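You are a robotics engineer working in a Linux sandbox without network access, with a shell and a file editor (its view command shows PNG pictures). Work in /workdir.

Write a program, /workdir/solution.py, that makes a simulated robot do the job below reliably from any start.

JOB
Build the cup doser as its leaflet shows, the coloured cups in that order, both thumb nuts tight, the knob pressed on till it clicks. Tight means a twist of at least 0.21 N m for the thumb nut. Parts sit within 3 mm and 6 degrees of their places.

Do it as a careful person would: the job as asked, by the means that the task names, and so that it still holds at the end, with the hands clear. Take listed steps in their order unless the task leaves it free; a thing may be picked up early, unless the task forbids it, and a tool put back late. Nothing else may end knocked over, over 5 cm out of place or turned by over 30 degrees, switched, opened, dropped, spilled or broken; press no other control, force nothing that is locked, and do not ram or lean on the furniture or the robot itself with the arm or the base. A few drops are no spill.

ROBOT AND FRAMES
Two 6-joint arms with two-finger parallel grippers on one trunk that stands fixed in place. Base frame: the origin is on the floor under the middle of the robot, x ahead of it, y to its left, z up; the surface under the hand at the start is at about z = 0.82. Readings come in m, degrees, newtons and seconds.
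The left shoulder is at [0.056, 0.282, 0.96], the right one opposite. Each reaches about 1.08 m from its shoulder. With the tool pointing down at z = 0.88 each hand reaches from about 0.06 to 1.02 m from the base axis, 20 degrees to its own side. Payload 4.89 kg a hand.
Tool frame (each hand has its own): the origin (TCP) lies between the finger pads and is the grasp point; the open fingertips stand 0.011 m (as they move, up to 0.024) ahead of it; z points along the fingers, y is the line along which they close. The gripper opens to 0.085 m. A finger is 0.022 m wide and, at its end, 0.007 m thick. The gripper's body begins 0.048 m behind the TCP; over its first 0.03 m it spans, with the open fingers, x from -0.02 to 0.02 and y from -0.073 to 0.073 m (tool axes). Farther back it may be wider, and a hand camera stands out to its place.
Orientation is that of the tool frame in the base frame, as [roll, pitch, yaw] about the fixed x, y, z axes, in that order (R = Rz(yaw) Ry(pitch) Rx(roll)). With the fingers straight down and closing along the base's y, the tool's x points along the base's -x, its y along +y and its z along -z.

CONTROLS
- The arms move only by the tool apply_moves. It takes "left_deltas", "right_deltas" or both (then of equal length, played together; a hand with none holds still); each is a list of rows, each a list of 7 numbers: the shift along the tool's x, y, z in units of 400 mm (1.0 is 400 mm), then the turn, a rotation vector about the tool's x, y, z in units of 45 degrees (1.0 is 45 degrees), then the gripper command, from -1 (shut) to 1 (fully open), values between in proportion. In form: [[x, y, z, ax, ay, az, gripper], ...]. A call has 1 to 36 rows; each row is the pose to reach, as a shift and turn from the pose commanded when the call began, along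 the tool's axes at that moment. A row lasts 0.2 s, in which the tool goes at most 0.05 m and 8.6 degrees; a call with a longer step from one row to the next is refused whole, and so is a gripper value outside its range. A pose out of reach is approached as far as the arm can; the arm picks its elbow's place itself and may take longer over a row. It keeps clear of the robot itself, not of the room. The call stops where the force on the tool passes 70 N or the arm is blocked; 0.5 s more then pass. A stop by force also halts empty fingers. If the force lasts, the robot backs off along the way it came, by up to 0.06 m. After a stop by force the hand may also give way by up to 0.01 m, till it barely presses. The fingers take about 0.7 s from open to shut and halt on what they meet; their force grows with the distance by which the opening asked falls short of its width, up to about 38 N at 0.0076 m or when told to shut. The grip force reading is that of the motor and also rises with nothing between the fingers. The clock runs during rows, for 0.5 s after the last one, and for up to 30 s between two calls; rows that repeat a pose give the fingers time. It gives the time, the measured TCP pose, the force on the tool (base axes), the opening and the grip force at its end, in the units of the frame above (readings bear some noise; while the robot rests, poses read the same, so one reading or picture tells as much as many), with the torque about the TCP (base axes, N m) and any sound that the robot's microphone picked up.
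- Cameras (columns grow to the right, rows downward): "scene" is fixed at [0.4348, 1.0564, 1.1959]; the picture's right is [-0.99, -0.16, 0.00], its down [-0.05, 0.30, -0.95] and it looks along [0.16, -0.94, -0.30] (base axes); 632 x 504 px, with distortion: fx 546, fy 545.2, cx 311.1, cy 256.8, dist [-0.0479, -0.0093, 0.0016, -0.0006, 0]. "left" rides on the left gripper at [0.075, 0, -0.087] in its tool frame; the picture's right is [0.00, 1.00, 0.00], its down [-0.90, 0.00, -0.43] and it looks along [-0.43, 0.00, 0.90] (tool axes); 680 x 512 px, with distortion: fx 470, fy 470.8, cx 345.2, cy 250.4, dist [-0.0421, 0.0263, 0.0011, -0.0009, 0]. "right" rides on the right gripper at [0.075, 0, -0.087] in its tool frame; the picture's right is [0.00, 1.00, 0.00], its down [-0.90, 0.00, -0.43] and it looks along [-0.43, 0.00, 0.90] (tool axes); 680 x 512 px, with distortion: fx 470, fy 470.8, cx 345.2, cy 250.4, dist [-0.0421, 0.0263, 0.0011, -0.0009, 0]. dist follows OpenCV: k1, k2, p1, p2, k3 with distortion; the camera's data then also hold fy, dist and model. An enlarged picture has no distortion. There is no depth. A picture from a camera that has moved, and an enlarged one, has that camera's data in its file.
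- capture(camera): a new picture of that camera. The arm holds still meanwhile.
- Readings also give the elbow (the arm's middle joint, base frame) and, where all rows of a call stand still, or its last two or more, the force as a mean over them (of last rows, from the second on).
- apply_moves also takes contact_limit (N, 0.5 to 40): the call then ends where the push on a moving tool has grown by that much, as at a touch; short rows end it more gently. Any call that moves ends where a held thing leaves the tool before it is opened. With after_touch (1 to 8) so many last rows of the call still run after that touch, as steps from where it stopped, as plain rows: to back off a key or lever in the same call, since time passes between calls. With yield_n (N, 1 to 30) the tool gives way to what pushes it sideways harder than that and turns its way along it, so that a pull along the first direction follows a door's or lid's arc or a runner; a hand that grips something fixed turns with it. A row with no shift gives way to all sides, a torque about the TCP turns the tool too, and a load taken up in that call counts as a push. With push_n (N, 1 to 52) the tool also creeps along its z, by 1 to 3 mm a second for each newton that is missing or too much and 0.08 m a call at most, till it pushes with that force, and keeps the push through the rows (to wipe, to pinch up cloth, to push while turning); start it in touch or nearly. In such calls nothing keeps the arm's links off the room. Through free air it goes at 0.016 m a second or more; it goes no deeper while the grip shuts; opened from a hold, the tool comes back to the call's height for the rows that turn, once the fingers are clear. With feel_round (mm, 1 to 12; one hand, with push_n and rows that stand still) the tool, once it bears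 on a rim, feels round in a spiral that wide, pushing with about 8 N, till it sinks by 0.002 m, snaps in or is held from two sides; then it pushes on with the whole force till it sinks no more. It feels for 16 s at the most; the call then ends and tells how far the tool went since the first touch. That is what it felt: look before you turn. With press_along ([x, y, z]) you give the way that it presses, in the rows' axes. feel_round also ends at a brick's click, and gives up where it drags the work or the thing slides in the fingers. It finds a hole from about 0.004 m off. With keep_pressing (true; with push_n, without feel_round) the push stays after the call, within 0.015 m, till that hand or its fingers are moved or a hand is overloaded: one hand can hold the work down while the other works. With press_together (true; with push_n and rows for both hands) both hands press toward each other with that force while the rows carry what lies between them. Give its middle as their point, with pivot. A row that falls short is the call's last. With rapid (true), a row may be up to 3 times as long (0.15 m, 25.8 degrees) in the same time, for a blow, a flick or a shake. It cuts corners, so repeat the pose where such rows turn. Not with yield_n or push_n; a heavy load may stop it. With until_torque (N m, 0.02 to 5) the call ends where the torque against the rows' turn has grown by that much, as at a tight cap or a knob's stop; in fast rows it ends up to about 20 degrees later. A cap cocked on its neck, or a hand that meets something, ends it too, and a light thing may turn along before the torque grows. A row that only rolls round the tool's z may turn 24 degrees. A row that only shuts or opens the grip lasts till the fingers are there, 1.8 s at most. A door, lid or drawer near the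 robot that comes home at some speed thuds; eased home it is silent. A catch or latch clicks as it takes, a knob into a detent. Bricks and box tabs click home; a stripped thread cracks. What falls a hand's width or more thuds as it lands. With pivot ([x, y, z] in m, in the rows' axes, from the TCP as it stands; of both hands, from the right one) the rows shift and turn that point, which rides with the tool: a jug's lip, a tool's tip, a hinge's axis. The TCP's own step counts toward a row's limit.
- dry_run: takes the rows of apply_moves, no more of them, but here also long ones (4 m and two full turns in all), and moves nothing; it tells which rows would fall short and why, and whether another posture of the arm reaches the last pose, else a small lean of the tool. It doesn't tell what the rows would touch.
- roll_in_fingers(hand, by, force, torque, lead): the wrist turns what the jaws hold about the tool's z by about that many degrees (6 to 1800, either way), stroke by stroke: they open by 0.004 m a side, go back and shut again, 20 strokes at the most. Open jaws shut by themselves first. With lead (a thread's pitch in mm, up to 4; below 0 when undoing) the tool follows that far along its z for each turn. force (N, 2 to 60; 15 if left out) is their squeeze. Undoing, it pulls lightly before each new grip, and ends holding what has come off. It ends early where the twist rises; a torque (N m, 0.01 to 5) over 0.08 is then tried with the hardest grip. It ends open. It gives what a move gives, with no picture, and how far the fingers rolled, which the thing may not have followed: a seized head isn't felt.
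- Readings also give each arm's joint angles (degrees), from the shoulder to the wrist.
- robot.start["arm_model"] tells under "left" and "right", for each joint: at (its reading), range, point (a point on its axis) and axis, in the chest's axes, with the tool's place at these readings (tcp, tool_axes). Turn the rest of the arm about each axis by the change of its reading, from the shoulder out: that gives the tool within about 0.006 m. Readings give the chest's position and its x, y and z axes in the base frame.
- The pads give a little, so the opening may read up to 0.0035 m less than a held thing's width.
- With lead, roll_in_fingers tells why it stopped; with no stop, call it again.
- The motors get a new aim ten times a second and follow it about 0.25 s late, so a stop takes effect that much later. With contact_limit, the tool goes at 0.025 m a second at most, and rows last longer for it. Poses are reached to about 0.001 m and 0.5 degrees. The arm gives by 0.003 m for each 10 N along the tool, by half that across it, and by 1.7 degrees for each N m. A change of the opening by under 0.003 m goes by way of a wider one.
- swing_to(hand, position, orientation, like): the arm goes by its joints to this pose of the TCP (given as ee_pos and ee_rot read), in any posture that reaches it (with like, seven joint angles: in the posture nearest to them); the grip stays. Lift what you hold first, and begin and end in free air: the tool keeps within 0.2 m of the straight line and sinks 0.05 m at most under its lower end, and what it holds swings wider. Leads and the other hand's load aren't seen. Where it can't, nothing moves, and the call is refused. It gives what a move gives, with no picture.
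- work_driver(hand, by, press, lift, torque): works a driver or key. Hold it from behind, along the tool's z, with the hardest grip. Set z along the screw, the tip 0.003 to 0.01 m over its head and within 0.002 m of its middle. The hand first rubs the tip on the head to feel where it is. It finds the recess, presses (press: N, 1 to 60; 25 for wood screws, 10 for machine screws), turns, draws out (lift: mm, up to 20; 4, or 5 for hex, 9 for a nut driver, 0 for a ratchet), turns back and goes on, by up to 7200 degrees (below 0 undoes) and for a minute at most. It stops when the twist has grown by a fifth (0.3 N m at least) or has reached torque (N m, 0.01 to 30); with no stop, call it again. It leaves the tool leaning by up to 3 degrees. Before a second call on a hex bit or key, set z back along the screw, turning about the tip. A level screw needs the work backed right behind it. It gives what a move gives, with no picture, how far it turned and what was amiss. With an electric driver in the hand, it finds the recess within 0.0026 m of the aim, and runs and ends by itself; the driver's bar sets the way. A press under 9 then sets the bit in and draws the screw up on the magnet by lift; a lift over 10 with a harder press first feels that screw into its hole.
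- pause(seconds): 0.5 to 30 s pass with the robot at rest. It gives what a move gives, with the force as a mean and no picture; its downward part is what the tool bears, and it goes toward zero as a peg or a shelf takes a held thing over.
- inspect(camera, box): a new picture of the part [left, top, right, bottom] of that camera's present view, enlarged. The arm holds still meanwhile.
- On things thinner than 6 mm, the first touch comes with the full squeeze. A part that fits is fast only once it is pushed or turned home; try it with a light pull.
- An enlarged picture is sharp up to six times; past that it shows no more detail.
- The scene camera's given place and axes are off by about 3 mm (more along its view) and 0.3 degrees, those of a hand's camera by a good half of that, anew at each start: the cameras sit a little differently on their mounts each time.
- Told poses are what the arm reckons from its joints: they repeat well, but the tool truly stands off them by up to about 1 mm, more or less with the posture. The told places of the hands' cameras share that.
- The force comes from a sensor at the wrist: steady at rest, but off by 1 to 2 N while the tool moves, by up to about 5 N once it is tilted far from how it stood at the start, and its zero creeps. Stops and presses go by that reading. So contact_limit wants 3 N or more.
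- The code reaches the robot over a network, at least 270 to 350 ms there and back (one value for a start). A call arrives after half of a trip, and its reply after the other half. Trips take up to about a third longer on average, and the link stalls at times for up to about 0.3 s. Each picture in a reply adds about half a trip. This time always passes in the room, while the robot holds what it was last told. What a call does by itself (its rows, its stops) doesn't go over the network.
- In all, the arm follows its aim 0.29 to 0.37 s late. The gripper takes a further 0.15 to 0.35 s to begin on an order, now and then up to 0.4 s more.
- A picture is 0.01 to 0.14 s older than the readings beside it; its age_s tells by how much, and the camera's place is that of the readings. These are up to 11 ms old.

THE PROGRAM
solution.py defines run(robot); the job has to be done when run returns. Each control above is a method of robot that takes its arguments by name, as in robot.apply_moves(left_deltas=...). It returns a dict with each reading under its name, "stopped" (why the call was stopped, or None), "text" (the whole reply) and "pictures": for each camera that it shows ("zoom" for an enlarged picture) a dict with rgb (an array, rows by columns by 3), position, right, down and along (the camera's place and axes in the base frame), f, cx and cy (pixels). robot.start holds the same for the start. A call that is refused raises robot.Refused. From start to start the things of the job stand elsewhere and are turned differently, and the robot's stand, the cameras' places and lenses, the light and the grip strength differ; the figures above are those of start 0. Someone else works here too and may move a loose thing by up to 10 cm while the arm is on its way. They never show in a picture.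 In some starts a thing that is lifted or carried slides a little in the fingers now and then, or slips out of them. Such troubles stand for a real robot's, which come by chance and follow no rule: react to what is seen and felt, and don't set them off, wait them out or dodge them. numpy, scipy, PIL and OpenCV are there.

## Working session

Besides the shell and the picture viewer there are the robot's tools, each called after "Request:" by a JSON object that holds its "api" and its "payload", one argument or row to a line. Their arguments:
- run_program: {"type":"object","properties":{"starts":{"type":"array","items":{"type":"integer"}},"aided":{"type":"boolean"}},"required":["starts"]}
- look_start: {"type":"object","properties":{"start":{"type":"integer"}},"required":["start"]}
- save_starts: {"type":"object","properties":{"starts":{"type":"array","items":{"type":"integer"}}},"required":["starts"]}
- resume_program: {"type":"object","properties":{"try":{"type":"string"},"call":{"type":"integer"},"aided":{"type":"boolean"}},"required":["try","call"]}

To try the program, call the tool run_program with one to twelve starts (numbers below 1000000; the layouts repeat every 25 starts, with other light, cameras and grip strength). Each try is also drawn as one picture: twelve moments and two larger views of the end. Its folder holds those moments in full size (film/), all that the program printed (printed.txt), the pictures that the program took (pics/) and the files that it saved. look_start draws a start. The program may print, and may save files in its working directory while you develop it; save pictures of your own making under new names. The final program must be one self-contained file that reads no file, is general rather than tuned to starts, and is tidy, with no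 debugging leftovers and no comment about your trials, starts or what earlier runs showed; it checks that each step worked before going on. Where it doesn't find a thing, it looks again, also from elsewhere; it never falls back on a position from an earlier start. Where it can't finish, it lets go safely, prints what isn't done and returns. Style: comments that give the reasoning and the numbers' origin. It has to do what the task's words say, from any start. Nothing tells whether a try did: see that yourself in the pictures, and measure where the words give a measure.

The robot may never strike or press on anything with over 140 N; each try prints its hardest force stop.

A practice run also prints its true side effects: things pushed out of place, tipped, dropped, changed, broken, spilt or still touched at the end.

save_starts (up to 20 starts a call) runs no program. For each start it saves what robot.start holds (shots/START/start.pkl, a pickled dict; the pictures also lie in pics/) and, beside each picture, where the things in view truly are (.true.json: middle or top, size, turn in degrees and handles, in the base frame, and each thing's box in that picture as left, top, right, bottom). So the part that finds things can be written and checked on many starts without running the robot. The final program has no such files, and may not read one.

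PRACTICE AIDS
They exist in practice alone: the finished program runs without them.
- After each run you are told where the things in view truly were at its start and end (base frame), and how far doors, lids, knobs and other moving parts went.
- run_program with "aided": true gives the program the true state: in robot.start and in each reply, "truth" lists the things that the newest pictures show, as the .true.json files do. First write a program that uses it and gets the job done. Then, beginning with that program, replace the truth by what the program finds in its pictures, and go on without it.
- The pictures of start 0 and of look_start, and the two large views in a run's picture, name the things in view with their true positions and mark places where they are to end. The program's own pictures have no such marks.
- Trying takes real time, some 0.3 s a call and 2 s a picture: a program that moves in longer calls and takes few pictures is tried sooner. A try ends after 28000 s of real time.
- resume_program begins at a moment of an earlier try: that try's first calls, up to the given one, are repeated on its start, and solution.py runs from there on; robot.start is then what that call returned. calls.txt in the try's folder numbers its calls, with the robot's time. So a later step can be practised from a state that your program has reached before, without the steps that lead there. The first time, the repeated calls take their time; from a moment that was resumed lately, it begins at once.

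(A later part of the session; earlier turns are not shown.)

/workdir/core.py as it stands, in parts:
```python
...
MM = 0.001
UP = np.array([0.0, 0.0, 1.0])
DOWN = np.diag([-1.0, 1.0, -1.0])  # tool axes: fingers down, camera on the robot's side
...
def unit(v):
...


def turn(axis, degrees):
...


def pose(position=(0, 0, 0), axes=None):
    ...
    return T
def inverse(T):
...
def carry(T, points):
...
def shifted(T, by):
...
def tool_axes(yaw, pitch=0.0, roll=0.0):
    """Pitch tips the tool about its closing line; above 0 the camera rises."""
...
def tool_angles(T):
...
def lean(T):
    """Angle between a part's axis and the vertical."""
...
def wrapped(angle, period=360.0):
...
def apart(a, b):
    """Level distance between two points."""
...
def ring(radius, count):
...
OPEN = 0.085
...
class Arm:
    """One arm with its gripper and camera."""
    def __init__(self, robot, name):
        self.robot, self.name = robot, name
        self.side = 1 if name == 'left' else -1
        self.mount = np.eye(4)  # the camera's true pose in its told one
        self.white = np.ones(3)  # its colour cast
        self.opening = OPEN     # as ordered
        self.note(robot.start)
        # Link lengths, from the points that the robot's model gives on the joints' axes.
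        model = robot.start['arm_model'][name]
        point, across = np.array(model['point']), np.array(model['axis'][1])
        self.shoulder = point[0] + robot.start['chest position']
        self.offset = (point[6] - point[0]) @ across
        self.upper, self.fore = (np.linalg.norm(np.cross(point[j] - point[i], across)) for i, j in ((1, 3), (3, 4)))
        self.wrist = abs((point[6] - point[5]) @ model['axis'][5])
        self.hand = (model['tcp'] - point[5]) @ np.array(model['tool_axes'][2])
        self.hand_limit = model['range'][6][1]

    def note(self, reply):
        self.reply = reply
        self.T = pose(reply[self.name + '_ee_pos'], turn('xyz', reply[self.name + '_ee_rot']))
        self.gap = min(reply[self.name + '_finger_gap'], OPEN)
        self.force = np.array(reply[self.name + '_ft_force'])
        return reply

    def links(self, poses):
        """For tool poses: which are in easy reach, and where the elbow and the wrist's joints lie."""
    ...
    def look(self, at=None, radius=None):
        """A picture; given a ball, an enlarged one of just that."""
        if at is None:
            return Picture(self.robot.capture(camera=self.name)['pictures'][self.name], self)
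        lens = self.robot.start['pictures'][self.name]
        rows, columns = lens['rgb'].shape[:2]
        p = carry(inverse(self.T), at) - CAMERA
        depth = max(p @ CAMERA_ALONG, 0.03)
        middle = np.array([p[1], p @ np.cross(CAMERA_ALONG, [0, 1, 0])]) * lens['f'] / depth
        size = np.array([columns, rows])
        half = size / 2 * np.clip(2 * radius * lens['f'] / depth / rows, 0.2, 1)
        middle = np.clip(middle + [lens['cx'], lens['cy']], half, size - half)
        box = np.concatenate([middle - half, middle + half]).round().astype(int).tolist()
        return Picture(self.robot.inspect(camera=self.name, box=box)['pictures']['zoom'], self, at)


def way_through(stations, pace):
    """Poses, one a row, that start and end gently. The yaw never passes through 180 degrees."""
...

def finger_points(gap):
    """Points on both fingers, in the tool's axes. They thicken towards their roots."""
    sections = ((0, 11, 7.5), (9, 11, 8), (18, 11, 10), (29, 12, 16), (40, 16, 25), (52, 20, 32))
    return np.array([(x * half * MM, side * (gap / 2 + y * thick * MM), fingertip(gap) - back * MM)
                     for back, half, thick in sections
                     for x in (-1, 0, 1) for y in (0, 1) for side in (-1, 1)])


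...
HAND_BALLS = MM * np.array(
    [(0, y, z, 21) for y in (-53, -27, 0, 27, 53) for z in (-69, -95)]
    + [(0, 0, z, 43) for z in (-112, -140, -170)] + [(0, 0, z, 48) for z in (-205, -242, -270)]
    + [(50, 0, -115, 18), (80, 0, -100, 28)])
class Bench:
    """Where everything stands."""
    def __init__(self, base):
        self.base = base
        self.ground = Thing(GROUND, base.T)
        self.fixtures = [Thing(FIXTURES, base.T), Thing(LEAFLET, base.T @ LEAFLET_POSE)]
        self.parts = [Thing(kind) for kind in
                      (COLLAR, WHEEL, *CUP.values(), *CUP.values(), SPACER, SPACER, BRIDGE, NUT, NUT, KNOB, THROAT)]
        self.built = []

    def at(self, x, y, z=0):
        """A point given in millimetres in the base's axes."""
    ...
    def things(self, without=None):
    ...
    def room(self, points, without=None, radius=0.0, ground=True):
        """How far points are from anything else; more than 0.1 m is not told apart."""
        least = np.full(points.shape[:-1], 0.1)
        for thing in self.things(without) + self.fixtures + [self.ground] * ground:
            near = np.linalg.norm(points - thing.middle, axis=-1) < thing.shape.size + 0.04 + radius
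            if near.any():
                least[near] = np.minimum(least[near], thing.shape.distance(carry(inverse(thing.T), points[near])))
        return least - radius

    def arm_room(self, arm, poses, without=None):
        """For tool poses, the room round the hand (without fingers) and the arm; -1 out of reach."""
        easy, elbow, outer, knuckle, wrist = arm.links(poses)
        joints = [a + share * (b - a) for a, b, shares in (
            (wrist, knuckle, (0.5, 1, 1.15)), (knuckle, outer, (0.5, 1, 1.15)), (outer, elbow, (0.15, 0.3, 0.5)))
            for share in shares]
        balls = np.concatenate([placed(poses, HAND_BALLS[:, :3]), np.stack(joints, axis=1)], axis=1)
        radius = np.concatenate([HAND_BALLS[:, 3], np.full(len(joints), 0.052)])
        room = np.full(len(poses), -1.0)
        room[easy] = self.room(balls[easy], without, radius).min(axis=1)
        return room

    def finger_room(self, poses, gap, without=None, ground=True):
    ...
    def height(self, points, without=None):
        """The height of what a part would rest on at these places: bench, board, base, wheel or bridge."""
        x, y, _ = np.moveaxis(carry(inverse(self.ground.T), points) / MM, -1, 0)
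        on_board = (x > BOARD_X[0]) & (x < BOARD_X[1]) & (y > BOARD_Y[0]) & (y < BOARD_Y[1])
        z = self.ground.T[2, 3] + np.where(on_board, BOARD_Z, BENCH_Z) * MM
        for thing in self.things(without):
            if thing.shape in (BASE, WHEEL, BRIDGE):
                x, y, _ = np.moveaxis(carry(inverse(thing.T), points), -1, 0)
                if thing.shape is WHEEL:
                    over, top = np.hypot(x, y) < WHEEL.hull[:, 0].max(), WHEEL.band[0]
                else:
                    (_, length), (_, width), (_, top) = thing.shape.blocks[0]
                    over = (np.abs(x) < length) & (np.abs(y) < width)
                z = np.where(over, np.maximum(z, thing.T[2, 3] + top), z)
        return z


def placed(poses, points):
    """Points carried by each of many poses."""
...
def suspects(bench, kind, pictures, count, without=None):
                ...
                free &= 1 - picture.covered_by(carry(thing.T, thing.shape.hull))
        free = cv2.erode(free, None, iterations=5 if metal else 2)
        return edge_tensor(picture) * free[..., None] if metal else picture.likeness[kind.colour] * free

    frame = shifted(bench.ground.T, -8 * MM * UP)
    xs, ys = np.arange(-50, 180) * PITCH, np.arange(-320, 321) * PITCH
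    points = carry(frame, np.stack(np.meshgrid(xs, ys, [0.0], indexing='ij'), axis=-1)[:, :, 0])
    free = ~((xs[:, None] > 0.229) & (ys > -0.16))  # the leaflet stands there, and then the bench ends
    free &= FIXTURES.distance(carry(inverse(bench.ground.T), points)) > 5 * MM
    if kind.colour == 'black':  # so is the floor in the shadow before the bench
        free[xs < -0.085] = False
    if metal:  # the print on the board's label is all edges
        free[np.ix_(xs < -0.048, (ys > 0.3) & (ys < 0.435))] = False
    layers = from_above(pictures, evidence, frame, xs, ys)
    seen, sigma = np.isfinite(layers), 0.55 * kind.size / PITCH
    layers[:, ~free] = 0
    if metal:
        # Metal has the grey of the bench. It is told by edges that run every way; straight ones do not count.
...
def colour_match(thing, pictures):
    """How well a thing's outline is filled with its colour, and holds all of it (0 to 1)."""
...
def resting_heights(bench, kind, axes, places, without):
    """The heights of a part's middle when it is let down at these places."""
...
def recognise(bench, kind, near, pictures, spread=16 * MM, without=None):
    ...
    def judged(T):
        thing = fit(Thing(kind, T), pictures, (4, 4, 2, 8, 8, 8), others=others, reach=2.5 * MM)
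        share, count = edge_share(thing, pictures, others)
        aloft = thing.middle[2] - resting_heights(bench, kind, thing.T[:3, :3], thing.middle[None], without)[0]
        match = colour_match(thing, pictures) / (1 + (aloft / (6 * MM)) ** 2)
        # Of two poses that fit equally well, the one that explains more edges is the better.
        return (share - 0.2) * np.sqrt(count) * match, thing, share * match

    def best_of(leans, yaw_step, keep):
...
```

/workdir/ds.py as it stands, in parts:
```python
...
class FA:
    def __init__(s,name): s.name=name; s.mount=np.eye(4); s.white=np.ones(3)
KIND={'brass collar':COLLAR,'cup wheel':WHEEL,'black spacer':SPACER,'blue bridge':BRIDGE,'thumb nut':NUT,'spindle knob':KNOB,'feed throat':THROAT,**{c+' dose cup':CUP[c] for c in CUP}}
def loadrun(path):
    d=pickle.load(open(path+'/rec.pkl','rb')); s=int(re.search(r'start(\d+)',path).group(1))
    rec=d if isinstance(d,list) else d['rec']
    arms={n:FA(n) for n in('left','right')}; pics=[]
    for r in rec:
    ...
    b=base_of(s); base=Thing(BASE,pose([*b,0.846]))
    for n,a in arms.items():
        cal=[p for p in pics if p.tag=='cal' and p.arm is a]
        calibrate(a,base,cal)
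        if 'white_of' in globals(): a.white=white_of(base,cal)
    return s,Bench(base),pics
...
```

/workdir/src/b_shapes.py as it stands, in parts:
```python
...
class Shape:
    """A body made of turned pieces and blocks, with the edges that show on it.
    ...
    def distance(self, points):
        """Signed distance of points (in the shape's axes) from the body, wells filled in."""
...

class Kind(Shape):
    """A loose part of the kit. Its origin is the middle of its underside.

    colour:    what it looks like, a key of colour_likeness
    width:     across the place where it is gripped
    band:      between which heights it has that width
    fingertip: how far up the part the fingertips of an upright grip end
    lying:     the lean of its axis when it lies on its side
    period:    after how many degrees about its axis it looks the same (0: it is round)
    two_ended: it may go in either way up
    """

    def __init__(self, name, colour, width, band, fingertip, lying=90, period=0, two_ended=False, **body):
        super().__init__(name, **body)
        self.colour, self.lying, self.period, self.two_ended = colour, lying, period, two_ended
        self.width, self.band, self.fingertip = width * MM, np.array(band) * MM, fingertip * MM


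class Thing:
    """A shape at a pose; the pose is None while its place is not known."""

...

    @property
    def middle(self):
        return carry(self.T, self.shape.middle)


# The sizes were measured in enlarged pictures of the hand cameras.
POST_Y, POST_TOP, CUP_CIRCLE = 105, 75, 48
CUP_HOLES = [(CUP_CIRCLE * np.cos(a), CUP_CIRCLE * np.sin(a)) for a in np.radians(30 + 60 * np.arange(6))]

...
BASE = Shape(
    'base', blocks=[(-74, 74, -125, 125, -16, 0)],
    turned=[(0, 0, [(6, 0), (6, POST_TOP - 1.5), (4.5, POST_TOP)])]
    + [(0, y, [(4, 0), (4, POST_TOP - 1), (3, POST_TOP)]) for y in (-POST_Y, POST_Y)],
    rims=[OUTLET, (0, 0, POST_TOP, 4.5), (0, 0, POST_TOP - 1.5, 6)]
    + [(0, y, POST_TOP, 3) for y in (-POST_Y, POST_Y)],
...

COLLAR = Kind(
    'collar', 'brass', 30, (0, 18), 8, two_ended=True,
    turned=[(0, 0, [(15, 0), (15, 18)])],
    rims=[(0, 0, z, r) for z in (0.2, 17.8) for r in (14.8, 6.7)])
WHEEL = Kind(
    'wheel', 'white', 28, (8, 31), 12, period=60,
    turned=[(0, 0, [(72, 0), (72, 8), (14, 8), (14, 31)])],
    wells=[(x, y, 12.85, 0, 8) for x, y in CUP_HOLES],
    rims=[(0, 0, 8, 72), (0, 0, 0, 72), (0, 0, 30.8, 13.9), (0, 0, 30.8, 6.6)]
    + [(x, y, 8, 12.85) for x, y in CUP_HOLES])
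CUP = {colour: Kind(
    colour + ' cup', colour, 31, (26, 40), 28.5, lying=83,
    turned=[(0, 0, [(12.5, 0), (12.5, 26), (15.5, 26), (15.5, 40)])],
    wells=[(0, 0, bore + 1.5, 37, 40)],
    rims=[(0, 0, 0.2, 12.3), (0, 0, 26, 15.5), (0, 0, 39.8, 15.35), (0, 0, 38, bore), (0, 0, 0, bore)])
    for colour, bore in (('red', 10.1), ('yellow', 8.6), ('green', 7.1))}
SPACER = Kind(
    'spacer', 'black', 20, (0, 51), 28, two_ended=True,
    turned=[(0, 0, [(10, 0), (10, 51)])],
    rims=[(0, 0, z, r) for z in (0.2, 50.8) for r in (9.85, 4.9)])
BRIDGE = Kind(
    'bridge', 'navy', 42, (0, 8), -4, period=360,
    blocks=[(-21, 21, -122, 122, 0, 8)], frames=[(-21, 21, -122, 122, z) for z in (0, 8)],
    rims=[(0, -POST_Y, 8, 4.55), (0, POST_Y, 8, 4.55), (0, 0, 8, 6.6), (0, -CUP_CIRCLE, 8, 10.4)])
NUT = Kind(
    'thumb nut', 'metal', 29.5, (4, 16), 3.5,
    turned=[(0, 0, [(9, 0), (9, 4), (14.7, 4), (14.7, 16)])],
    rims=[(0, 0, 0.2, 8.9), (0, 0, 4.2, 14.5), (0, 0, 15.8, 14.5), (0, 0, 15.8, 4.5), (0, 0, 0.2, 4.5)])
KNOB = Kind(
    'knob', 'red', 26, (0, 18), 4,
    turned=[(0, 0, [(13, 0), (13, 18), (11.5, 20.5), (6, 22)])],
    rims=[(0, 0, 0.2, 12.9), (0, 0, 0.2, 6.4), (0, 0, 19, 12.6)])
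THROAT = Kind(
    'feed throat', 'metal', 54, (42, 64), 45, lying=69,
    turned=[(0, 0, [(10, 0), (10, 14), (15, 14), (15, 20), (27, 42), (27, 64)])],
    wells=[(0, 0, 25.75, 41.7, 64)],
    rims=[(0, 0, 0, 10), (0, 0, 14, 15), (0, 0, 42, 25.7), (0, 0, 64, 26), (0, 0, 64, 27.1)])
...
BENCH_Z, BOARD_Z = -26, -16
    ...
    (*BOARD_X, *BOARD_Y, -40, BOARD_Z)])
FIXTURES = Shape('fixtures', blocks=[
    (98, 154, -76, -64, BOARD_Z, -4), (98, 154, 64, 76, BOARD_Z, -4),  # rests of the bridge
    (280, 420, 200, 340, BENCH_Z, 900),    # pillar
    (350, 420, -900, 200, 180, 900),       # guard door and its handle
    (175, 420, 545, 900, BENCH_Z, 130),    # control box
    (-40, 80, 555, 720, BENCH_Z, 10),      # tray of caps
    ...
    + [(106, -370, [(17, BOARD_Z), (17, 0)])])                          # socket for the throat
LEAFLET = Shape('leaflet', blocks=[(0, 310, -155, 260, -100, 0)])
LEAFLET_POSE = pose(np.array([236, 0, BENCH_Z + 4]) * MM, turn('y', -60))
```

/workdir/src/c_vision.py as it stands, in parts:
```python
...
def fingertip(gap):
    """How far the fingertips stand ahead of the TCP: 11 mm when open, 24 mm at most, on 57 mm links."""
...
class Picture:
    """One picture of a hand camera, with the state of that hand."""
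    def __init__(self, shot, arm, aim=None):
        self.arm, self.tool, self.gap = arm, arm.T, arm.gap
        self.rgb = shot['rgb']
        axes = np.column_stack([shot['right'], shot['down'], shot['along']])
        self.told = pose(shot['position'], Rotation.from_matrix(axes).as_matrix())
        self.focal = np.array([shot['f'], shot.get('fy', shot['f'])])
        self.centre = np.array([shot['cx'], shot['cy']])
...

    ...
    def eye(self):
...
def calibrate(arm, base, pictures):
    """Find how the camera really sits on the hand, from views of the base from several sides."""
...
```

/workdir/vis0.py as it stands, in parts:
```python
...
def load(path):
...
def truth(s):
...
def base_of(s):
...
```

```bash
cd /workdir && python3 - <<'E'
s=open('src/b_shapes.py').read()
a=s.index('class Kind'); b=s.index('class Thing')
s=s[:a]+'''class Kind(Shape):
    """A loose part of the kit. Its origin is the middle of its underside.

    colour:    what it looks like, a key of Picture.likeness
    lying:     the lean of its axis when it lies on its side
    period:    after how many degrees about its axis it looks the same (0: it is round)
    two_ended: it may go in either way up
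    """

    def __init__(self, name, colour, lying=90, period=0, two_ended=False, **body):
        super().__init__(name, **body)
        self.colour, self.lying, self.period, self.two_ended = colour, lying, period, two_ended


'''+s[b:]
for old,new in (("'brass', 30, (0, 18), 8, ","'brass', "),("'white', 28, (8, 31), 12, ","'white', "),("colour, 31, (26, 40), 28.5, ","colour, "),
  ("'black', 20, (0, 51), 28, ","'black', "),("'navy', 42, (0, 8), -4, ","'navy', "),("'metal', 29.5, (4, 16), 3.5,","'metal',"),("'red', 26, (0, 18), 4,","'red',"),("'metal', 54, (42, 64), 45, ","'metal', ")):
    assert old in s,old; s=s.replace(old,new)
a=s.index("FIXTURES = Shape"); b=s.index("LEAFLET = ")
s=s[:a]+'''FIXTURES = [
    Shape('rests of the bridge', blocks=[(98, 154, y - 6, y + 6, BOARD_Z, -4) for y in (-70, 70)]),
    Shape('pegs', turned=[(106, y, [(4.5, BOARD_Z), (4.5, -2)]) for y in (330, 380)]),
    Shape('socket', turned=[(106, -370, [(17, BOARD_Z), (17, 0)])]),
    Shape('pillar', blocks=[(280, 420, 200, 340, BENCH_Z, 900)]),
    Shape('guard door', blocks=[(350, 420, -900, 200, 180, 900)]),
    Shape('control box', blocks=[(175, 420, 545, 900, BENCH_Z, 130)]),
    Shape('tray of caps', blocks=[(-40, 80, 555, 720, BENCH_Z, 10)]),
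    Shape('height gauge', blocks=[(175, 290, -635, -485, BENCH_Z, 0), (190, 270, -635, -505, 0, 320)]),
    Shape('rack of tubes', blocks=[(140, 420, -1000, -635, BENCH_Z, 190)]),
    Shape('scales', blocks=[(-90, 140, -1000, -665, BENCH_Z, 30)])]
'''+s[b:]
s=s.replace("COLLAR = Kind(","WHEEL_PLATE = 8\nCOLLAR = Kind(") if False else s
open('src/b_shapes.py','w').write(s)

s=open('src/c_vision.py').read()
s=s.replace("""        self.told = pose(shot['position'], Rotation.from_matrix(axes).as_matrix())""","""        self.told = pose(shot['position'], Rotation.from_matrix(axes).as_matrix())
        self.told_tool = shifted(arm.T, -arm.bias)""")
s=s.replace("self.arm, self.tool, self.gap = arm, arm.T, arm.gap","self.arm, self.gap = arm, arm.gap")
s=s.replace("""    @property
    def camera(self):
        return self.told @ self.arm.mount
""","""    @property
    def tool(self):
        return shifted(self.told_tool, self.arm.bias)

    @property
    def camera(self):
        return shifted(self.told @ self.arm.mount, self.arm.bias)
""")
open('src/c_vision.py','w').write(s)

s=open('src/d_arm.py').read()
s=s.replace("""        self.white = np.ones(3)  # its colour cast
        self.opening = OPEN     # as ordered
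""","""        self.white = np.ones(3)  # its colour cast
        self.bias = np.zeros(3)  # added to the told places, so that both arms agree on the base's
        self.opening = OPEN  # as ordered
        self.lens = robot.start['pictures'][name]
""")
s=s.replace("pose(reply[self.name + '_ee_pos'], turn","pose(reply[self.name + '_ee_pos'] + self.bias, turn")
s=s.replace("        lens = self.robot.start['pictures'][self.name]\n","        lens = self.lens\n")
open('src/d_arm.py','w').write(s)

s=open('src/e_bench.py').read()
s=s.replace("[Thing(FIXTURES, base.T), Thing(LEAFLET, base.T @ LEAFLET_POSE)]","[Thing(shape, base.T) for shape in FIXTURES] + [Thing(LEAFLET, base.T @ LEAFLET_POSE)]")
a=s.index("        least = np.full"); b=s.index("    def arm_room")
s=s[:a]+'''        least = np.full(points.shape[:-1], FAR + np.max(radius))
        if not points.size:
            return least
        low, high = points.reshape(-1, 3).min(axis=0), points.reshape(-1, 3).max(axis=0)
        for thing in self.things(without) + self.fixtures + [self.ground] * ground:
            hull = carry(thing.T, thing.shape.hull)
            first, last = hull.min(axis=0) - least.max(), hull.max(axis=0) + least.max()
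            if (first < high).all() and (last > low).all():
                near = ((points > first) & (points < last)).all(axis=-1)
                least[near] = np.minimum(least[near], thing.shape.distance(carry(inverse(thing.T), points[near])))
        return np.minimum(least - radius, FAR)

'''+s[b:]
s=s.replace("more than 0.1 m is not told apart","more than FAR is not told apart")
s=s.replace("def finger_points(gap):","FAR = 0.04\n\n\ndef finger_points(gap):")
s=s.replace("WHEEL.band[0]","8 * MM")
open('src/e_bench.py','w').write(s)

s=open('src/f_find.py').read()
s=s.replace("    free &= FIXTURES.distance(carry(inverse(bench.ground.T), points)) > 5 * MM\n","    for shape in FIXTURES:\n        free &= shape.distance(carry(inverse(bench.ground.T), points)) > 5 * MM\n")
s=s.replace("""        aloft = thing.middle[2] - resting_heights(bench, kind, thing.T[:3, :3], thing.middle[None], without)[0]
        match = colour_match(thing, pictures) / (1 + (aloft / (6 * MM)) ** 2)
        # Of two poses that fit equally well, the one that explains more edges is the better.
        return (share - 0.2) * np.sqrt(count) * match, thing, share * match
""","""        rests = resting_heights(bench, kind, thing.T[:3, :3], thing.middle + ring(3 * MM, 6), without)
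        aloft = max(rests.min() - thing.middle[2], thing.middle[2] - rests.max(), 1.5 * MM) - 1.5 * MM
        match = colour_match(thing, pictures) / (1 + (aloft / (5 * MM)) ** 2)
        # Of two poses that fit equally well, the one that explains more edges is the better.
        return (share - 0.3) * np.sqrt(count) * match, thing, share * match
""")
open('src/f_find.py','w').write(s)
s=open('ds.py').read()
s=s.replace("s.white=np.ones(3)","s.white=np.ones(3); s.bias=np.zeros(3)")
s=s.replace("""        calibrate(a,base,cal)
""","""        b2=Thing(BASE,base.T); calibrate(a,b2,cal)
        if n=='left': base.T=b2.T
        else: a.bias=base.T[:3,3]-b2.T[:3,3]
""")
open('ds.py','w').write(s)
E
cat > src/g_plan.py <<'E'
# ---------------------------------------------------------------- planning

PAD_HALF, PAD_LENGTH = 11 * MM, 35 * MM
PITCHES = (-36, 72)  # beyond these the camera or the wrist meets the bench
LEAST_ROOM = 2 * MM  # what the pictures and the arm may be off by together


class Hold:
    """One way to hold a part: the tool's pose in the part's axes, and the width between the pads."""

    def __init__(self, tool, width, tilt, cost):
        self.tool, self.width, self.tilt, self.cost = tool, width, tilt, cost


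@functools.lru_cache(None)
def holds(kind):
    """All good ways to hold a part, but for turns about its axis. Tilt is the tool's angle to that axis."""
    if kind is BRIDGE:  # across its middle
        width = np.ptp(kind.blocks[0][0])
        return [Hold(pose(UP * (fingertip(width) - depth), tool_axes(90)), width, 0, -100 * depth)
                for depth in (4 * MM, -2.5 * MM)]
    side = kind.turned[0][1]
    heights = np.arange(0.25 * MM, kind.height, 0.5 * MM)
    radii = np.interp(heights, side[:, 1], side[:, 0])
    found = []
    for tilt, z, depth in itertools.product(
            range(-180, 180, 10), np.arange(kind.height - 3 * MM, 2 * MM, -2.5 * MM), (5 * MM, 8 * MM)):
        axes = tool_axes(0, tilt)
        along, across = (heights - z) * axes[2, 2] - depth, (heights - z) * axes[2, 0]
        between = (along < 0) & (along > -PAD_LENGTH) & (np.abs(across) < PAD_HALF)
        width = 2 * radii[between].max()
        touched = heights[between & (2 * radii > width - 0.3 * MM)]
        if width > 0.06 or np.ptp(touched) < 6 * MM or (depth > 5 * MM and abs(axes[2, 2]) > 0.8):
            continue
        tool = pose(z * UP - (fingertip(width) - depth) * axes[:, 2], axes)
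        # Nothing but the pads may touch the part.
        fingers = kind.distance(carry(tool, finger_points(width + 6 * MM))).min()
        hand = (kind.distance(carry(tool, HAND_BALLS[:, :3])) - HAND_BALLS[:, 3]).min()
        if min(fingers, hand) > 2.4 * MM:
            # A long line of touch keeps the part from swivelling; near the pad's end it may slip out.
            shallow = np.interp(-along[np.isin(heights, touched)].min(), [5 * MM, 14 * MM], [0.6, 0])
            found.append(Hold(tool, width, tilt, np.interp(np.ptp(touched), [6 * MM, 16 * MM], [1, 0]) + shallow))
    return found


def spins(kind):
    return np.array([pose(axes=turn('z', angle)) for angle in range(0, 360, 180 if kind is BRIDGE else 10)])


def awkwardness(arm, poses):
    """A cost for each tool pose; infinite where it is out of reach or leans too far."""
    roll, pitch, yaw = Rotation.from_matrix(poses[:, :3, :3] @ DOWN).as_euler('xyz', degrees=True).T
    cost = np.abs(yaw) / 300 + np.abs(pitch) / 80 + np.abs(roll) / 25
    allowed = (pitch > PITCHES[0]) & (pitch < PITCHES[1]) & (np.abs(roll) < 26) & (np.abs(yaw) < 172)
    return np.where(allowed & arm.links(poses)[0], cost, np.inf)


def way_in(poses):
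    """For tool poses, the steepest way along which the open fingers slide past a part."""
    closing = poses[..., :3, 1]
    return unit(UP - closing * closing[..., 2:])


def tightness(bench, arm, part, poses, width, opening):
    """A cost for each tool pose by the room there and on the way down to it; infinite if there is too little."""
    room = np.full(len(poses), FAR)
    for rise in (0, 0.012, 0.026, 0.05):
        left = room > LEAST_ROOM
        stations = poses[left].copy()
        stations[:, :3, 3] += rise * way_in(stations)
        # The hand and the arm are less well known than the fingers, so they need more room.
        least = np.minimum(room[left], bench.arm_room(arm, stations, part) - 3 * MM)
        for gap in (opening, width)[:1 if rise else 2]:
            fits = least > LEAST_ROOM
            least[fits] = np.minimum(least[fits], bench.finger_room(stations[fits], gap, part))
        room[left] = least
    return np.interp(room, [LEAST_ROOM, 4 * MM, 8 * MM, 20 * MM], [2.5, 0.9, 0.25, 0], np.inf)


def best_pose(bench, arm, part, poses, costs, width, play):
    """Of many tool poses the cheapest that has room, as cost, index and opening."""
    costs, best = costs + awkwardness(arm, poses), (np.inf, None, None)
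    order = np.argsort(costs)
    for start in range(0, len(order), 72):
        batch = order[start:start + 72]
        batch = batch[costs[batch] < best[0]]
        for extra, penalty in play:
            batch = batch[costs[batch] + penalty < best[0]]
            if len(batch):
                opening = min(width + extra, OPEN)
                total = costs[batch] + penalty + tightness(bench, arm, part, poses[batch], width, opening)
                best = min(best, (total.min(), batch[total.argmin()], opening), key=lambda item: item[0])
    return best


class Plan:
    """Which arm takes a part how, and the part's and the tool's poses where it is to go."""

    def __init__(self, cost, arm, hold, take, opening, goal, put):
        self.cost, self.arm, self.hold, self.take, self.opening = cost, arm, hold, take, opening
        self.goal, self.put = goal, put


def plan_carry(bench, arms, part, goals, tilts=(-180, 180)):
    """The best plan to bring a part to one of some (cost, pose) goals, or None. Arms come with costs too."""
    kind, best = part.shape, None
    ends = [part.T]
    if kind.two_ended:
        ends.append(part.T @ pose(kind.height * UP, turn('x', 180)))
    goal_costs, goal_poses = (np.array(column) for column in zip(*goals))
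    turns = np.array([pose(axes=turn('z', angle)) for angle in range(0, 360, kind.period or 10)])
    options = []
    for (arm_cost, arm), T, hold in itertools.product(arms, ends, holds(kind)):
        if tilts[0] <= hold.tilt <= tilts[1]:
            # Turn a leaning part's holds so that one of them closes level.
            level = pose(axes=turn('z', np.degrees(np.arctan2(T[2, 1], T[2, 0])))) if not kind.period else np.eye(4)
            grips = level @ spins(kind) @ hold.tool
            put = goal_poses[0] @ turns @ hold.tool
            pitch = np.degrees(np.arcsin(np.clip(put[:, 2, 0], -1, 1)))
            upright = (put[:, 2, 2] < -0.3) & (np.abs(put[:, 2, 1]) < 0.44) & (pitch > PITCHES[0])
            least = awkwardness(arm, T @ grips).min() + np.where(upright, np.abs(pitch) / 80, np.inf).min()
            options.append((arm_cost + hold.cost + abs(hold.tilt) / 100, least, arm, T, hold, grips))
    for cost, least, arm, T, hold, grips in sorted(options, key=lambda option: option[0] + option[1]):
        if cost + least + goal_costs.min() >= (best.cost - 0.1 if best else np.inf):
            break
        # The turn in the hand matters only for a part that is not round.
        for group in (grips[:, None] if kind.period else [grips]):
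            take_cost, index, opening = best_pose(
                bench, arm, part, T @ group, 0, hold.width, ((18 * MM, 0), (11 * MM, 0.5), (7 * MM, 1.5)))
            if cost + take_cost >= (best.cost if best else np.inf):
                continue
            puts = (goal_poses[:, None] @ turns @ (group[index] if kind.period else hold.tool)).reshape(-1, 4, 4)
            swing = np.abs(wrapped(np.degrees(np.arctan2(puts[:, 1, 1], puts[:, 0, 1])
                                              - np.arctan2(*(T @ group[index])[1::-1, 1])))) / 600
            put_cost, chosen, _ = best_pose(
                bench, arm, part, puts, np.repeat(goal_costs, len(turns)) + swing, hold.width, ((RELEASE, 0),))
            if cost + take_cost + put_cost < (best.cost if best else np.inf):
                take = T @ group[index]
                best = Plan(cost + take_cost + put_cost, arm, hold, take, opening,
                            puts[chosen] @ inverse(take) @ part.T, puts[chosen])
    return best


RELEASE = 8 * MM  # by how much the fingers open to let go


def free_spots(bench, part, count=5):
    """Level places with room for a part and the fingers, as (cost, point on the ground)."""
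    spots = np.array([bench.at(x, side * y) for x in range(-30, 131, 16) for y in range(170, 480, 16)
                      for side in (-1, 1)])
    heights = bench.height(spots[:, None] + ring(part.shape.size + 12 * MM, 12), part)
    spots[:, 2] = heights.max(axis=1)
    level = (np.ptp(heights, axis=1) == 0) & (spots[:, 2] < bench.at(0, 0, BOARD_Z + 1)[2])
    room = bench.room(spots + 8 * MM * UP, part, part.shape.size, ground=False)
    costs = np.where(level & (room > 12 * MM), 40 * (FAR - room), np.inf)
    costs += 1.5 * np.linalg.norm(spots - part.middle, axis=1) + 3 * np.abs(spots[:, 0] - bench.at(20, 0)[0])
    found = []
    while len(found) < count and np.isfinite(costs.min()):
        found.append((costs.min(), spots[costs.argmin()]))
        costs[np.linalg.norm(spots - found[-1][1], axis=1) < 0.06] = np.inf
    return found


def resting_on(kind, spot, axes):
    """The pose of a part, so turned, whose middle is over a spot and which touches the ground there."""
    return pose(spot - axes @ kind.middle - ((kind.hull - kind.middle) @ axes.T)[:, 2].min() * UP, axes)


def plan_regrasp(bench, arms, part):
    """A plan to set a part down better: upright if that can be done, else lying so that it can be stood up."""
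    kind, spots = part.shape, free_spots(bench, part)
    if not spots:
        return None
    plan = plan_carry(bench, arms, part, [(cost, resting_on(kind, spot, np.eye(3))) for cost, spot in spots])
    if plan or kind.period:
        return plan
    # To stand it up, the hand leans to the part's upper end; there is most room towards the robot.
    return plan_carry(bench, arms, part, [
        (cost + abs(yaw - 180) / 90, resting_on(kind, spot, turn('z', yaw) @ turn('y', kind.lying)))
        for cost, spot in spots for yaw in range(90, 271, 30)])


def plan_route(bench, arm, start, goal, load=None):
    """Poses to go through from one tool pose to another, or None. load is the part in the hand."""
    points = finger_points(arm.gap)
    if load:
        points = np.vstack([points, carry(inverse(arm.T) @ load.T, load.shape.hull[::3])])

    def room(stations):
        path = np.array([start] + way_through([start, *stations], 0.015))
        rooms = np.minimum(bench.arm_room(arm, path, load), bench.room(placed(path, points), load).min(axis=1))
        # Near its ends a way cannot have more room than they have.
        for end in (0, -1):
            away = np.linalg.norm(path[:, :3, 3] - path[end, :3, 3], axis=1)
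            rooms[(away < 0.03) & (rooms > max(rooms[end] - MM, 0))] = FAR
        return rooms.min()

    def over(T, height, pull, share):
        yaw, pitch, roll = tool_angles(T)
        inward = unit((arm.shoulder - T[:3, 3]) * [1, 1, 0])
        return pose(T[:3, 3] + pull * inward + max(height - T[2, 3], 0) * UP, tool_axes(yaw, share * pitch, share * roll))

    routes = [[goal]]
    for share, pull, height in itertools.product((1, 0), (0, 0.06, 0.14), (0.09, 0.12, 0.16, 0.21, 0.28)):
        height += bench.base.T[2, 3]
        routes.append([over(start, min(height, start[2, 3] + 0.03), 0, 1), over(start, height, pull, share),
                       over(goal, height, pull, share), over(goal, min(height, goal[2, 3] + 0.03), 0, 1), goal])
    rated = []
    for route in routes:
        rated.append((room(route), route))
        if rated[-1][0] > 0.02:
            break
    least, route = max(rated, key=lambda item: item[0])
    return route if least > LEAST_ROOM else None
E
cat src/[a-g]_*.py > core.py
cat > t_plan.py <<'E'
from ds import *
import pickle
class FR: pass
def setup(s):
    r=FR(); r.start=pickle.load(open(f'shots/{s}/start.pkl','rb'))
    arms=[Arm(r,'left'),Arm(r,'right')]
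    bench=Bench(Thing(BASE,pose([*base_of(s),0.846])))
    for t in truth(s):
        k=KIND.get(t['name'])
        if not k: continue
        p=[p for p in bench.parts if p.shape is k and p.T is None][0]
        ax=turn('z',t['yaw']+90) if k.period else turn('z',t['yaw']+YO)@turn('y',t['tilt'])
        p.T=pose(np.array(t['centre'])-ax@k.middle,ax)
    return arms,bench
YO=0
if __name__=='__main__':
    for k in (COLLAR,WHEEL,CUP['red'],SPACER,BRIDGE,NUT,KNOB,THROAT):
        t0=time.time(); h=holds(k); print(k.name,len(h),'%.1fs'%(time.time()-t0),[(round((x.tool[2,3]-fingertip(x.width))*1e3,1),round(x.cost,2)) for x in h if x.tilt==0])
    for s in (0,9,21,22,8,1,15,11):
        for t in truth(s):
            if t['tilt']>3: print(s,{k:v for k,v in t.items() if k!='box'})
E
python3 t_plan.py
```

```text
collar 348 0.1s [(np.float64(10.0), np.float64(1.27)), (np.float64(7.5), np.float64(0.85)), (np.float64(5.0), np.float64(0.43)), (np.float64(2.5), np.float64(0.1)), (np.float64(0.0), np.float64(0.0)), (np.float64(-2.5), np.float64(0.0))]
wheel 84 0.1s [(np.float64(23.0), np.float64(1.27)), (np.float64(20.5), np.float64(0.85)), (np.float64(18.0), np.float64(0.43)), (np.float64(15.5), np.float64(0.1)), (np.float64(13.0), np.float64(0.0)), (np.float64(10.5), np.float64(0.0))]
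red cup 588 0.5s [(np.float64(32.0), np.float64(1.27)), (np.float64(29.5), np.float64(0.85)), (np.float64(27.0), np.float64(0.43)), (np.float64(24.5), np.float64(0.25)), (np.float64(22.0), np.float64(0.25)), (np.float64(19.5), np.float64(0.25)), (np.float64(17.0), np.float64(0.25)), (np.float64(14.5), np.float64(0.25)), (np.float64(12.0), np.float64(0.25)), (np.float64(9.5), np.float64(0.25)), (np.float64(7.0), np.float64(0.25)), (np.float64(4.5), np.float64(0.3)), (np.float64(2.0), np.float64(0.55)), (np.float64(-0.5), np.float64(0.8))]
spacer 1102 0.3s [(np.float64(43.0), np.float64(1.27)), (np.float64(40.5), np.float64(0.85)), (np.float64(38.0), np.float64(0.43)), (np.float64(35.5), np.float64(0.1)), (np.float64(33.0), np.float64(0.0)), (np.float64(30.5), np.float64(0.0)), (np.float64(28.0), np.float64(0.0)), (np.float64(25.5), np.float64(0.0)), (np.float64(23.0), np.float64(0.0)), (np.float64(20.5), np.float64(0.0)), (np.float64(18.0), np.float64(0.0)), (np.float64(15.5), np.float64(0.0)), (np.float64(13.0), np.float64(0.0)), (np.float64(10.5), np.float64(0.0)), (np.float64(8.0), np.float64(0.0)), (np.float64(5.5), np.float64(0.0)), (np.float64(3.0), np.float64(0.0)), (np.float64(0.5), np.float64(0.0)), (np.float64(-2.0), np.float64(0.0))]
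bridge 2 0.0s [(np.float64(-4.0), -0.4), (np.float64(2.5), 0.25)]
thumb nut 281 0.1s [(np.float64(8.0), np.float64(1.27)), (np.float64(5.5), np.float64(0.85)), (np.float64(3.0), np.float64(0.53)), (np.float64(0.5), np.float64(0.45)), (np.float64(-2.0), np.float64(0.45))]
knob 152 0.2s [(np.float64(6.5), np.float64(0.68)), (np.float64(4.0), np.float64(0.27)), (np.float64(-1.0), np.float64(0.0))]
feed throat 631 0.3s [(np.float64(56.0), np.float64(1.27)), (np.float64(53.5), np.float64(0.85)), (np.float64(51.0), np.float64(0.43)), (np.float64(48.5), np.float64(0.1)), (np.float64(46.0), np.float64(0.0)), (np.float64(43.5), np.float64(0.0)), (np.float64(41.0), np.float64(0.0)), (np.float64(38.5), np.float64(0.0)), (np.float64(36.0), np.float64(0.0)), (np.float64(33.5), np.float64(0.0)), (np.float64(31.0), np.float64(0.0)), (np.float64(28.5), np.float64(0.0)), (np.float64(26.0), np.float64(0.0)), (np.float64(23.5), np.float64(0.0)), (np.float64(21.0), np.float64(0.2)), (np.float64(18.5), np.float64(0.45)), (np.float64(16.0), np.float64(0.7)), (np.float64(13.5), np.float64(0.95))]
0 {'name': 'red dose cup', 'centre': [0.798, -0.103, 0.834], 'size': [0.031, 0.029, 0.04], 'yaw': 91.0, 'tilt': 84, 'foot_top_z': [0.813, 0.855]}
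9 {'name': 'feed throat', 'centre': [0.755, -0.259, 0.851], 'size': [0.054, 0.054, 0.064], 'yaw': -73.0, 'tilt': 68, 'foot_top_z': [0.805, 0.897]}
9 {'name': 'thumb nut', 'centre': [0.885, -0.244, 0.832], 'size': [0.03, 0.029, 0.016], 'yaw': 65.0, 'tilt': 47, 'foot_top_z': [0.812, 0.852]}
21 {'name': 'brass collar', 'centre': [0.885, 0.324, 0.835], 'size': [0.03, 0.029, 0.018], 'yaw': -150.0, 'tilt': 31, 'foot_top_z': [0.817, 0.853]}
21 {'name': 'feed throat', 'centre': [0.913, -0.384, 0.84], 'size': [0.054, 0.054, 0.064], 'yaw': 103.0, 'tilt': 69, 'foot_top_z': [0.793, 0.887]}
22 {'name': 'yellow dose cup', 'centre': [0.901, -0.167, 0.834], 'size': [0.031, 0.029, 0.04], 'yaw': 84.0, 'tilt': 83, 'foot_top_z': [0.811, 0.857]}
22 {'name': 'feed throat', 'centre': [0.83, -0.306, 0.865], 'size': [0.054, 0.054, 0.064], 'yaw': -142.0, 'tilt': 4, 'foot_top_z': [0.831, 0.899]}
8 {'name': 'brass collar', 'centre': [0.684, 0.483, 0.834], 'size': [0.03, 0.029, 0.018], 'yaw': 12.0, 'tilt': 24, 'foot_top_z': [0.819, 0.85]}
8 {'name': 'black spacer', 'centre': [0.815, 0.505, 0.83], 'size': [0.02, 0.019, 0.051], 'yaw': 174.0, 'tilt': 90, 'foot_top_z': [0.817, 0.842]}
1 {'name': 'green dose cup', 'centre': [0.763, -0.265, 0.834], 'size': [0.031, 0.029, 0.04], 'yaw': 2.0, 'tilt': 83, 'foot_top_z': [0.811, 0.857]}
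1 {'name': 'spindle knob', 'centre': [0.73, 0.678, 0.833], 'size': [0.026, 0.026, 0.022], 'yaw': -40.0, 'tilt': 88, 'foot_top_z': [0.819, 0.847]}
15 {'name': 'thumb nut', 'centre': [0.841, -0.063, 0.834], 'size': [0.03, 0.029, 0.016], 'yaw': -87.0, 'tilt': 90, 'foot_top_z': [0.816, 0.853]}
15 {'name': 'spindle knob', 'centre': [0.87, 0.416, 0.831], 'size': [0.026, 0.026, 0.022], 'yaw': -45.0, 'tilt': 180, 'foot_top_z': [0.82, 0.842]}
11 {'name': 'brass collar', 'centre': [0.814, 0.478, 0.835], 'size': [0.03, 0.029, 0.018], 'yaw': -148.0, 'tilt': 36, 'foot_top_z': [0.816, 0.855]}
11 {'name': 'green dose cup', 'centre': [0.86, -0.326, 0.834], 'size': [0.031, 0.029, 0.04], 'yaw': 83.0, 'tilt': 83, 'foot_top_z': [0.813, 0.855]}
```

```bash
cd /workdir && wc -l src/* && cat > t_plan2.py <<'E'
from t_plan import *
def seats(bench):
    z=lambda x,y,h:pose(bench.at(x,y,h),bench.base.T[:3,:3])
    cups=[('red',0),('green',1),('yellow',2),('red',3),('green',4),('yellow',5)]
    return [(COLLAR,z(0,0,0)),(WHEEL,z(0,0,18))]+[(CUP[c],z(*CUP_HOLES[i],0)) for c,i in cups]+[(SPACER,z(0,105,0)),(SPACER,z(0,-105,0)),(BRIDGE,z(0,0,51)),(NUT,z(0,105,59)),(NUT,z(0,-105,59)),(KNOB,z(0,0,63)),(THROAT,z(0,-48,45))]
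def desc(T): return '(%d,%d,%d)'%tuple(tool_angles(T))
for s in map(int,sys.argv[1:]):
    arms,bench=setup(s); out=[]; t0=time.time()
    for kind,seat in seats(bench):
        part=[p for p in bench.parts if p.shape is kind and p not in bench.built][0]
        A=[(2*apart(a.shoulder,part.middle),a) for a in arms]; txt=kind.name[:3]+':'
        for hop in range(4):
            plan=plan_carry(bench,A,part,[(0,seat)],(0,0) if kind is NUT else (-30,20))
            if plan: 
                txt+='%s t%d o%d c%.1f'%(plan.arm.name[0],plan.hold.tilt,(plan.opening-plan.hold.width)*1e3,plan.cost) if plan.hold.tilt or plan.cost>3.5 or hop else plan.arm.name[0]
                if hop==0 and lean(part.T)>3: txt+=desc(plan.take)
                break
            plan=plan_regrasp(bench,A,part)
            if not plan: txt+='NONE lean %d'%lean(part.T); break
            txt+='[%s %d>%d %s>%s c%.1f]'%(plan.arm.name[0],lean(part.T),lean(plan.goal),desc(plan.take),desc(plan.put),plan.cost); part.T=plan.goal
        part.T=seat; bench.built.append(part); out.append(txt)
    print(s,'%.0fs'%(time.time()-t0),' '.join(out),flush=True)
E
(timeout 500 python3 t_plan2.py 0 1 2 3 4 5 6 7 8 9 10 11 12 > /tmp/a.txt 2>&1 & timeout 500 python3 t_plan2.py 13 14 15 16 17 18 19 20 21 22 23 24 > /tmp/b.txt 2>&1; wait); cat /tmp/a.txt /tmp/b.txt
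```

```text
   98 src/a_head.py
  201 src/b_shapes.py
  244 src/c_vision.py
  127 src/d_arm.py
   89 src/e_bench.py
  197 src/f_find.py
  214 src/g_plan.py
 1170 total
0 28s col:l t0 o18 c3.8 whe:l red:r gre:r yel:r red:[r 84>0 (-85,-13,-10)>(-80,70,0) c7.7]r t0 o18 c3.6 gre:r yel:r spa:l spa:l bri:l thu:l thu:l kno:l fee:r
/workdir/core.py:1130: UserWarning: Gimbal lock detected. Setting third angle to zero since it is not possible to uniquely determine all angles.
  plan = plan_carry(bench, arms, part, [(cost, resting_on(kind, spot, np.eye(3))) for cost, spot in spots])
1 26s col:l t0 o18 c4.5 whe:l red:r t-20 o18 c5.8 gre:l t0 o18 c3.7 yel:r t-10 o18 c4.1 red:r t0 o18 c3.7 gre:[r 83>83 (3,2,9)>(150,3,0) c5.5]r t-20 o10 c8.5 yel:r t-10 o18 c4.2 spa:l spa:l bri:l thu:l t0 o18 c3.7 thu:[l 0>0 (-2,-10,0)>(0,-10,0) c4.9]l t0 o18 c3.6 kno:[l 88>0 (140,-18,0)>(120,70,0) c6.8]l t0 o18 c3.1 fee:r t-20 o18 c3.0
2 24s col:l t-20 o18 c4.5(-1,5,-14) whe:l red:r gre:r t0 o18 c3.6 yel:l red:r gre:l t0 o18 c3.8 yel:r t0 o18 c3.6 spa:l spa:l bri:l thu:r thu:r kno:l fee:r
3 22s col:l t20 o18 c5.2(-51,0,-15) whe:l red:r gre:r t0 o18 c4.0 yel:r red:r gre:r yel:r t0 o18 c3.7 spa:l spa:l bri:l thu:r thu:r t0 o18 c3.5 kno:l fee:[r 69>0 (157,1,0)>(60,70,0) c4.5]r t0 o18 c2.0
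/workdir/core.py:1134: UserWarning: Gimbal lock detected. Setting third angle to zero since it is not possible to uniquely determine all angles.
  return plan_carry(bench, arms, part, [
4 19s col:l t0 o18 c4.0 whe:l red:r t0 o18 c3.6 gre:r yel:r red:r gre:r t0 o18 c3.7 yel:[r 180>83 (-149,70,0)>(-149,-27,0) c6.4]r t-20 o18 c7.4 spa:l spa:l bri:r thu:r t0 o18 c5.2 thu:r kno:l fee:r
5 20s col:l t0 o18 c4.0 whe:l red:l t0 o18 c3.5 gre:r yel:r red:r t0 o18 c3.7 gre:r yel:r spa:l spa:l bri:l thu:r thu:r kno:l fee:r
6 23s col:l t0 o18 c4.5 whe:l red:r gre:r t0 o18 c3.6 yel:r red:r t0 o18 c3.6 gre:r t0 o18 c3.8 yel:l t-20 o18 c5.9 spa:l spa:l bri:l thu:[r 0>0 (-2,0,0)>(0,0,0) c3.9]l t0 o18 c3.8 thu:r kno:l fee:r
7 23s col:l t0 o18 c3.9 whe:l red:r gre:r t0 o18 c3.7 yel:l t0 o18 c3.6 red:r gre:r t0 o18 c3.5 yel:r t0 o18 c3.6 spa:l spa:l bri:l thu:r thu:r kno:l fee:r
/workdir/t_plan2.py:13: UserWarning: Gimbal lock detected. Setting third angle to zero since it is not possible to uniquely determine all angles.
  plan=plan_carry(bench,A,part,[(0,seat)],(0,0) if kind is NUT else (-30,20))
8 78s col:l t-20 o18 c4.6(-16,1,-11) whe:l red:r gre:r t0 o18 c3.8 yel:r red:r t0 o18 c3.7 gre:r t0 o18 c3.5 yel:r spa:l spa:[l 89>89 (-6,0,0)>(0,0,0) c4.7][l 89>89 (0,0,0)>(0,0,0) c4.5][l 89>89 (0,0,0)>(0,0,0) c4.5][l 89>89 (0,0,0)>(0,0,0) c4.5] bri:l thu:r thu:r kno:l fee:r
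9 25s col:l t0 o18 c4.1 whe:l red:l t0 o18 c3.6 gre:r t-10 o18 c4.5 yel:r red:r gre:r yel:r t0 o18 c3.6 spa:l spa:l bri:l thu:NONE lean 46 thu:[r 0>0 (-1,-9,0)>(0,-10,0) c5.1]r t0 o18 c3.6 kno:l fee:r t-30 o18 c3.3(-73,38,0)
10 23s col:l t0 o18 c4.3 whe:l red:r gre:r t0 o18 c3.9 yel:r red:r t0 o18 c3.6 gre:l t0 o18 c3.8 yel:r spa:l spa:l bri:l thu:l thu:r kno:l fee:r
11 26s col:l t-30 o18 c5.6(-130,4,11) whe:l red:r gre:[r 83>0 (-97,-32,0)>(9,49,0) c5.7]r t0 o18 c3.7 yel:r red:r gre:r t-10 o18 c4.6 yel:r t0 o18 c3.6 spa:l spa:l bri:l thu:r thu:r kno:l fee:r
12 24s col:l t0 o18 c3.7 whe:l red:r gre:r yel:r red:r gre:[r 83>0 (-18,-23,0)>(29,59,0) c4.1]r t0 o18 c3.0 yel:r spa:l spa:l bri:l thu:r thu:r kno:l fee:r
13 28s col:l t-20 o18 c4.7(-1,3,0) whe:l red:r gre:l t0 o18 c3.5 yel:r red:l t0 o18 c3.6 gre:r yel:r spa:l spa:l bri:l thu:l thu:[r 48>0 (-63,-6,-14)>(0,40,0) c8.2]r t0 o18 c3.4 kno:l fee:r
/workdir/t_plan2.py:13: UserWarning: Gimbal lock detected. Setting third angle to zero since it is not possible to uniquely determine all angles.
  plan=plan_carry(bench,A,part,[(0,seat)],(0,0) if kind is NUT else (-30,20))
/workdir/core.py:1130: UserWarning: Gimbal lock detected. Setting third angle to zero since it is not possible to uniquely determine all angles.
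  plan = plan_carry(bench, arms, part, [(cost, resting_on(kind, spot, np.eye(3))) for cost, spot in spots])
/workdir/core.py:1134: UserWarning: Gimbal lock detected. Setting third angle to zero since it is not possible to uniquely determine all angles.
  return plan_carry(bench, arms, part, [
14 85s col:l t0 o18 c3.9 whe:l red:l t0 o18 c3.6 gre:l t0 o18 c3.6 yel:r red:r gre:r yel:r t0 o18 c3.9 spa:l spa:[l 89>89 (2,0,0)>(0,0,0) c4.8][l 89>89 (0,0,0)>(0,0,0) c4.8][l 89>89 (0,0,0)>(0,0,0) c4.8][l 89>89 (0,0,0)>(0,0,0) c4.8] bri:l thu:[r 0>0 (-82,0,0)>(0,0,0) c3.5][r 0>0 (0,0,0)>(0,0,0) c3.1][r 0>0 (0,0,0)>(0,0,0) c3.1][r 0>0 (0,0,0)>(0,0,0) c3.1] thu:l kno:l fee:r
15 24s col:l t0 o18 c3.9 whe:l red:r gre:r yel:r t0 o18 c3.7 red:r gre:r yel:r spa:l spa:l bri:l thu:NONE lean 89 thu:r kno:[l 180>89 (115,60,0)>(150,-29,0) c8.4][l 89>0 (-29,-19,0)>(-40,70,0) c6.3]l t0 o18 c3.3 fee:r
16 28s col:l t0 o18 c3.7 whe:l red:l gre:r t0 o18 c3.5 yel:l red:r gre:r yel:r spa:l spa:l bri:l thu:[r 15>0 (-87,24,0)>(9,40,0) c7.1]r t0 o18 c2.8 thu:r kno:l t-20 o18 c6.2 fee:r
Traceback (most recent call last):
  File "/workdir/t_plan2.py", line 11, in <module>
    A=[(2*apart(a.shoulder,part.middle),a) for a in arms]; txt=kind.name[:3]+':'
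                           ^^^^^^^^^^^
  File "/workdir/core.py", line 223, in middle
    return carry(self.T, self.shape.middle)
  File "/workdir/core.py", line 49, in carry
    return np.asarray(points, float) @ T[:3, :3].T + T[:3, 3]
                                       ~^^^^^^^^
TypeError: 'NoneType' object is not subscriptable
```

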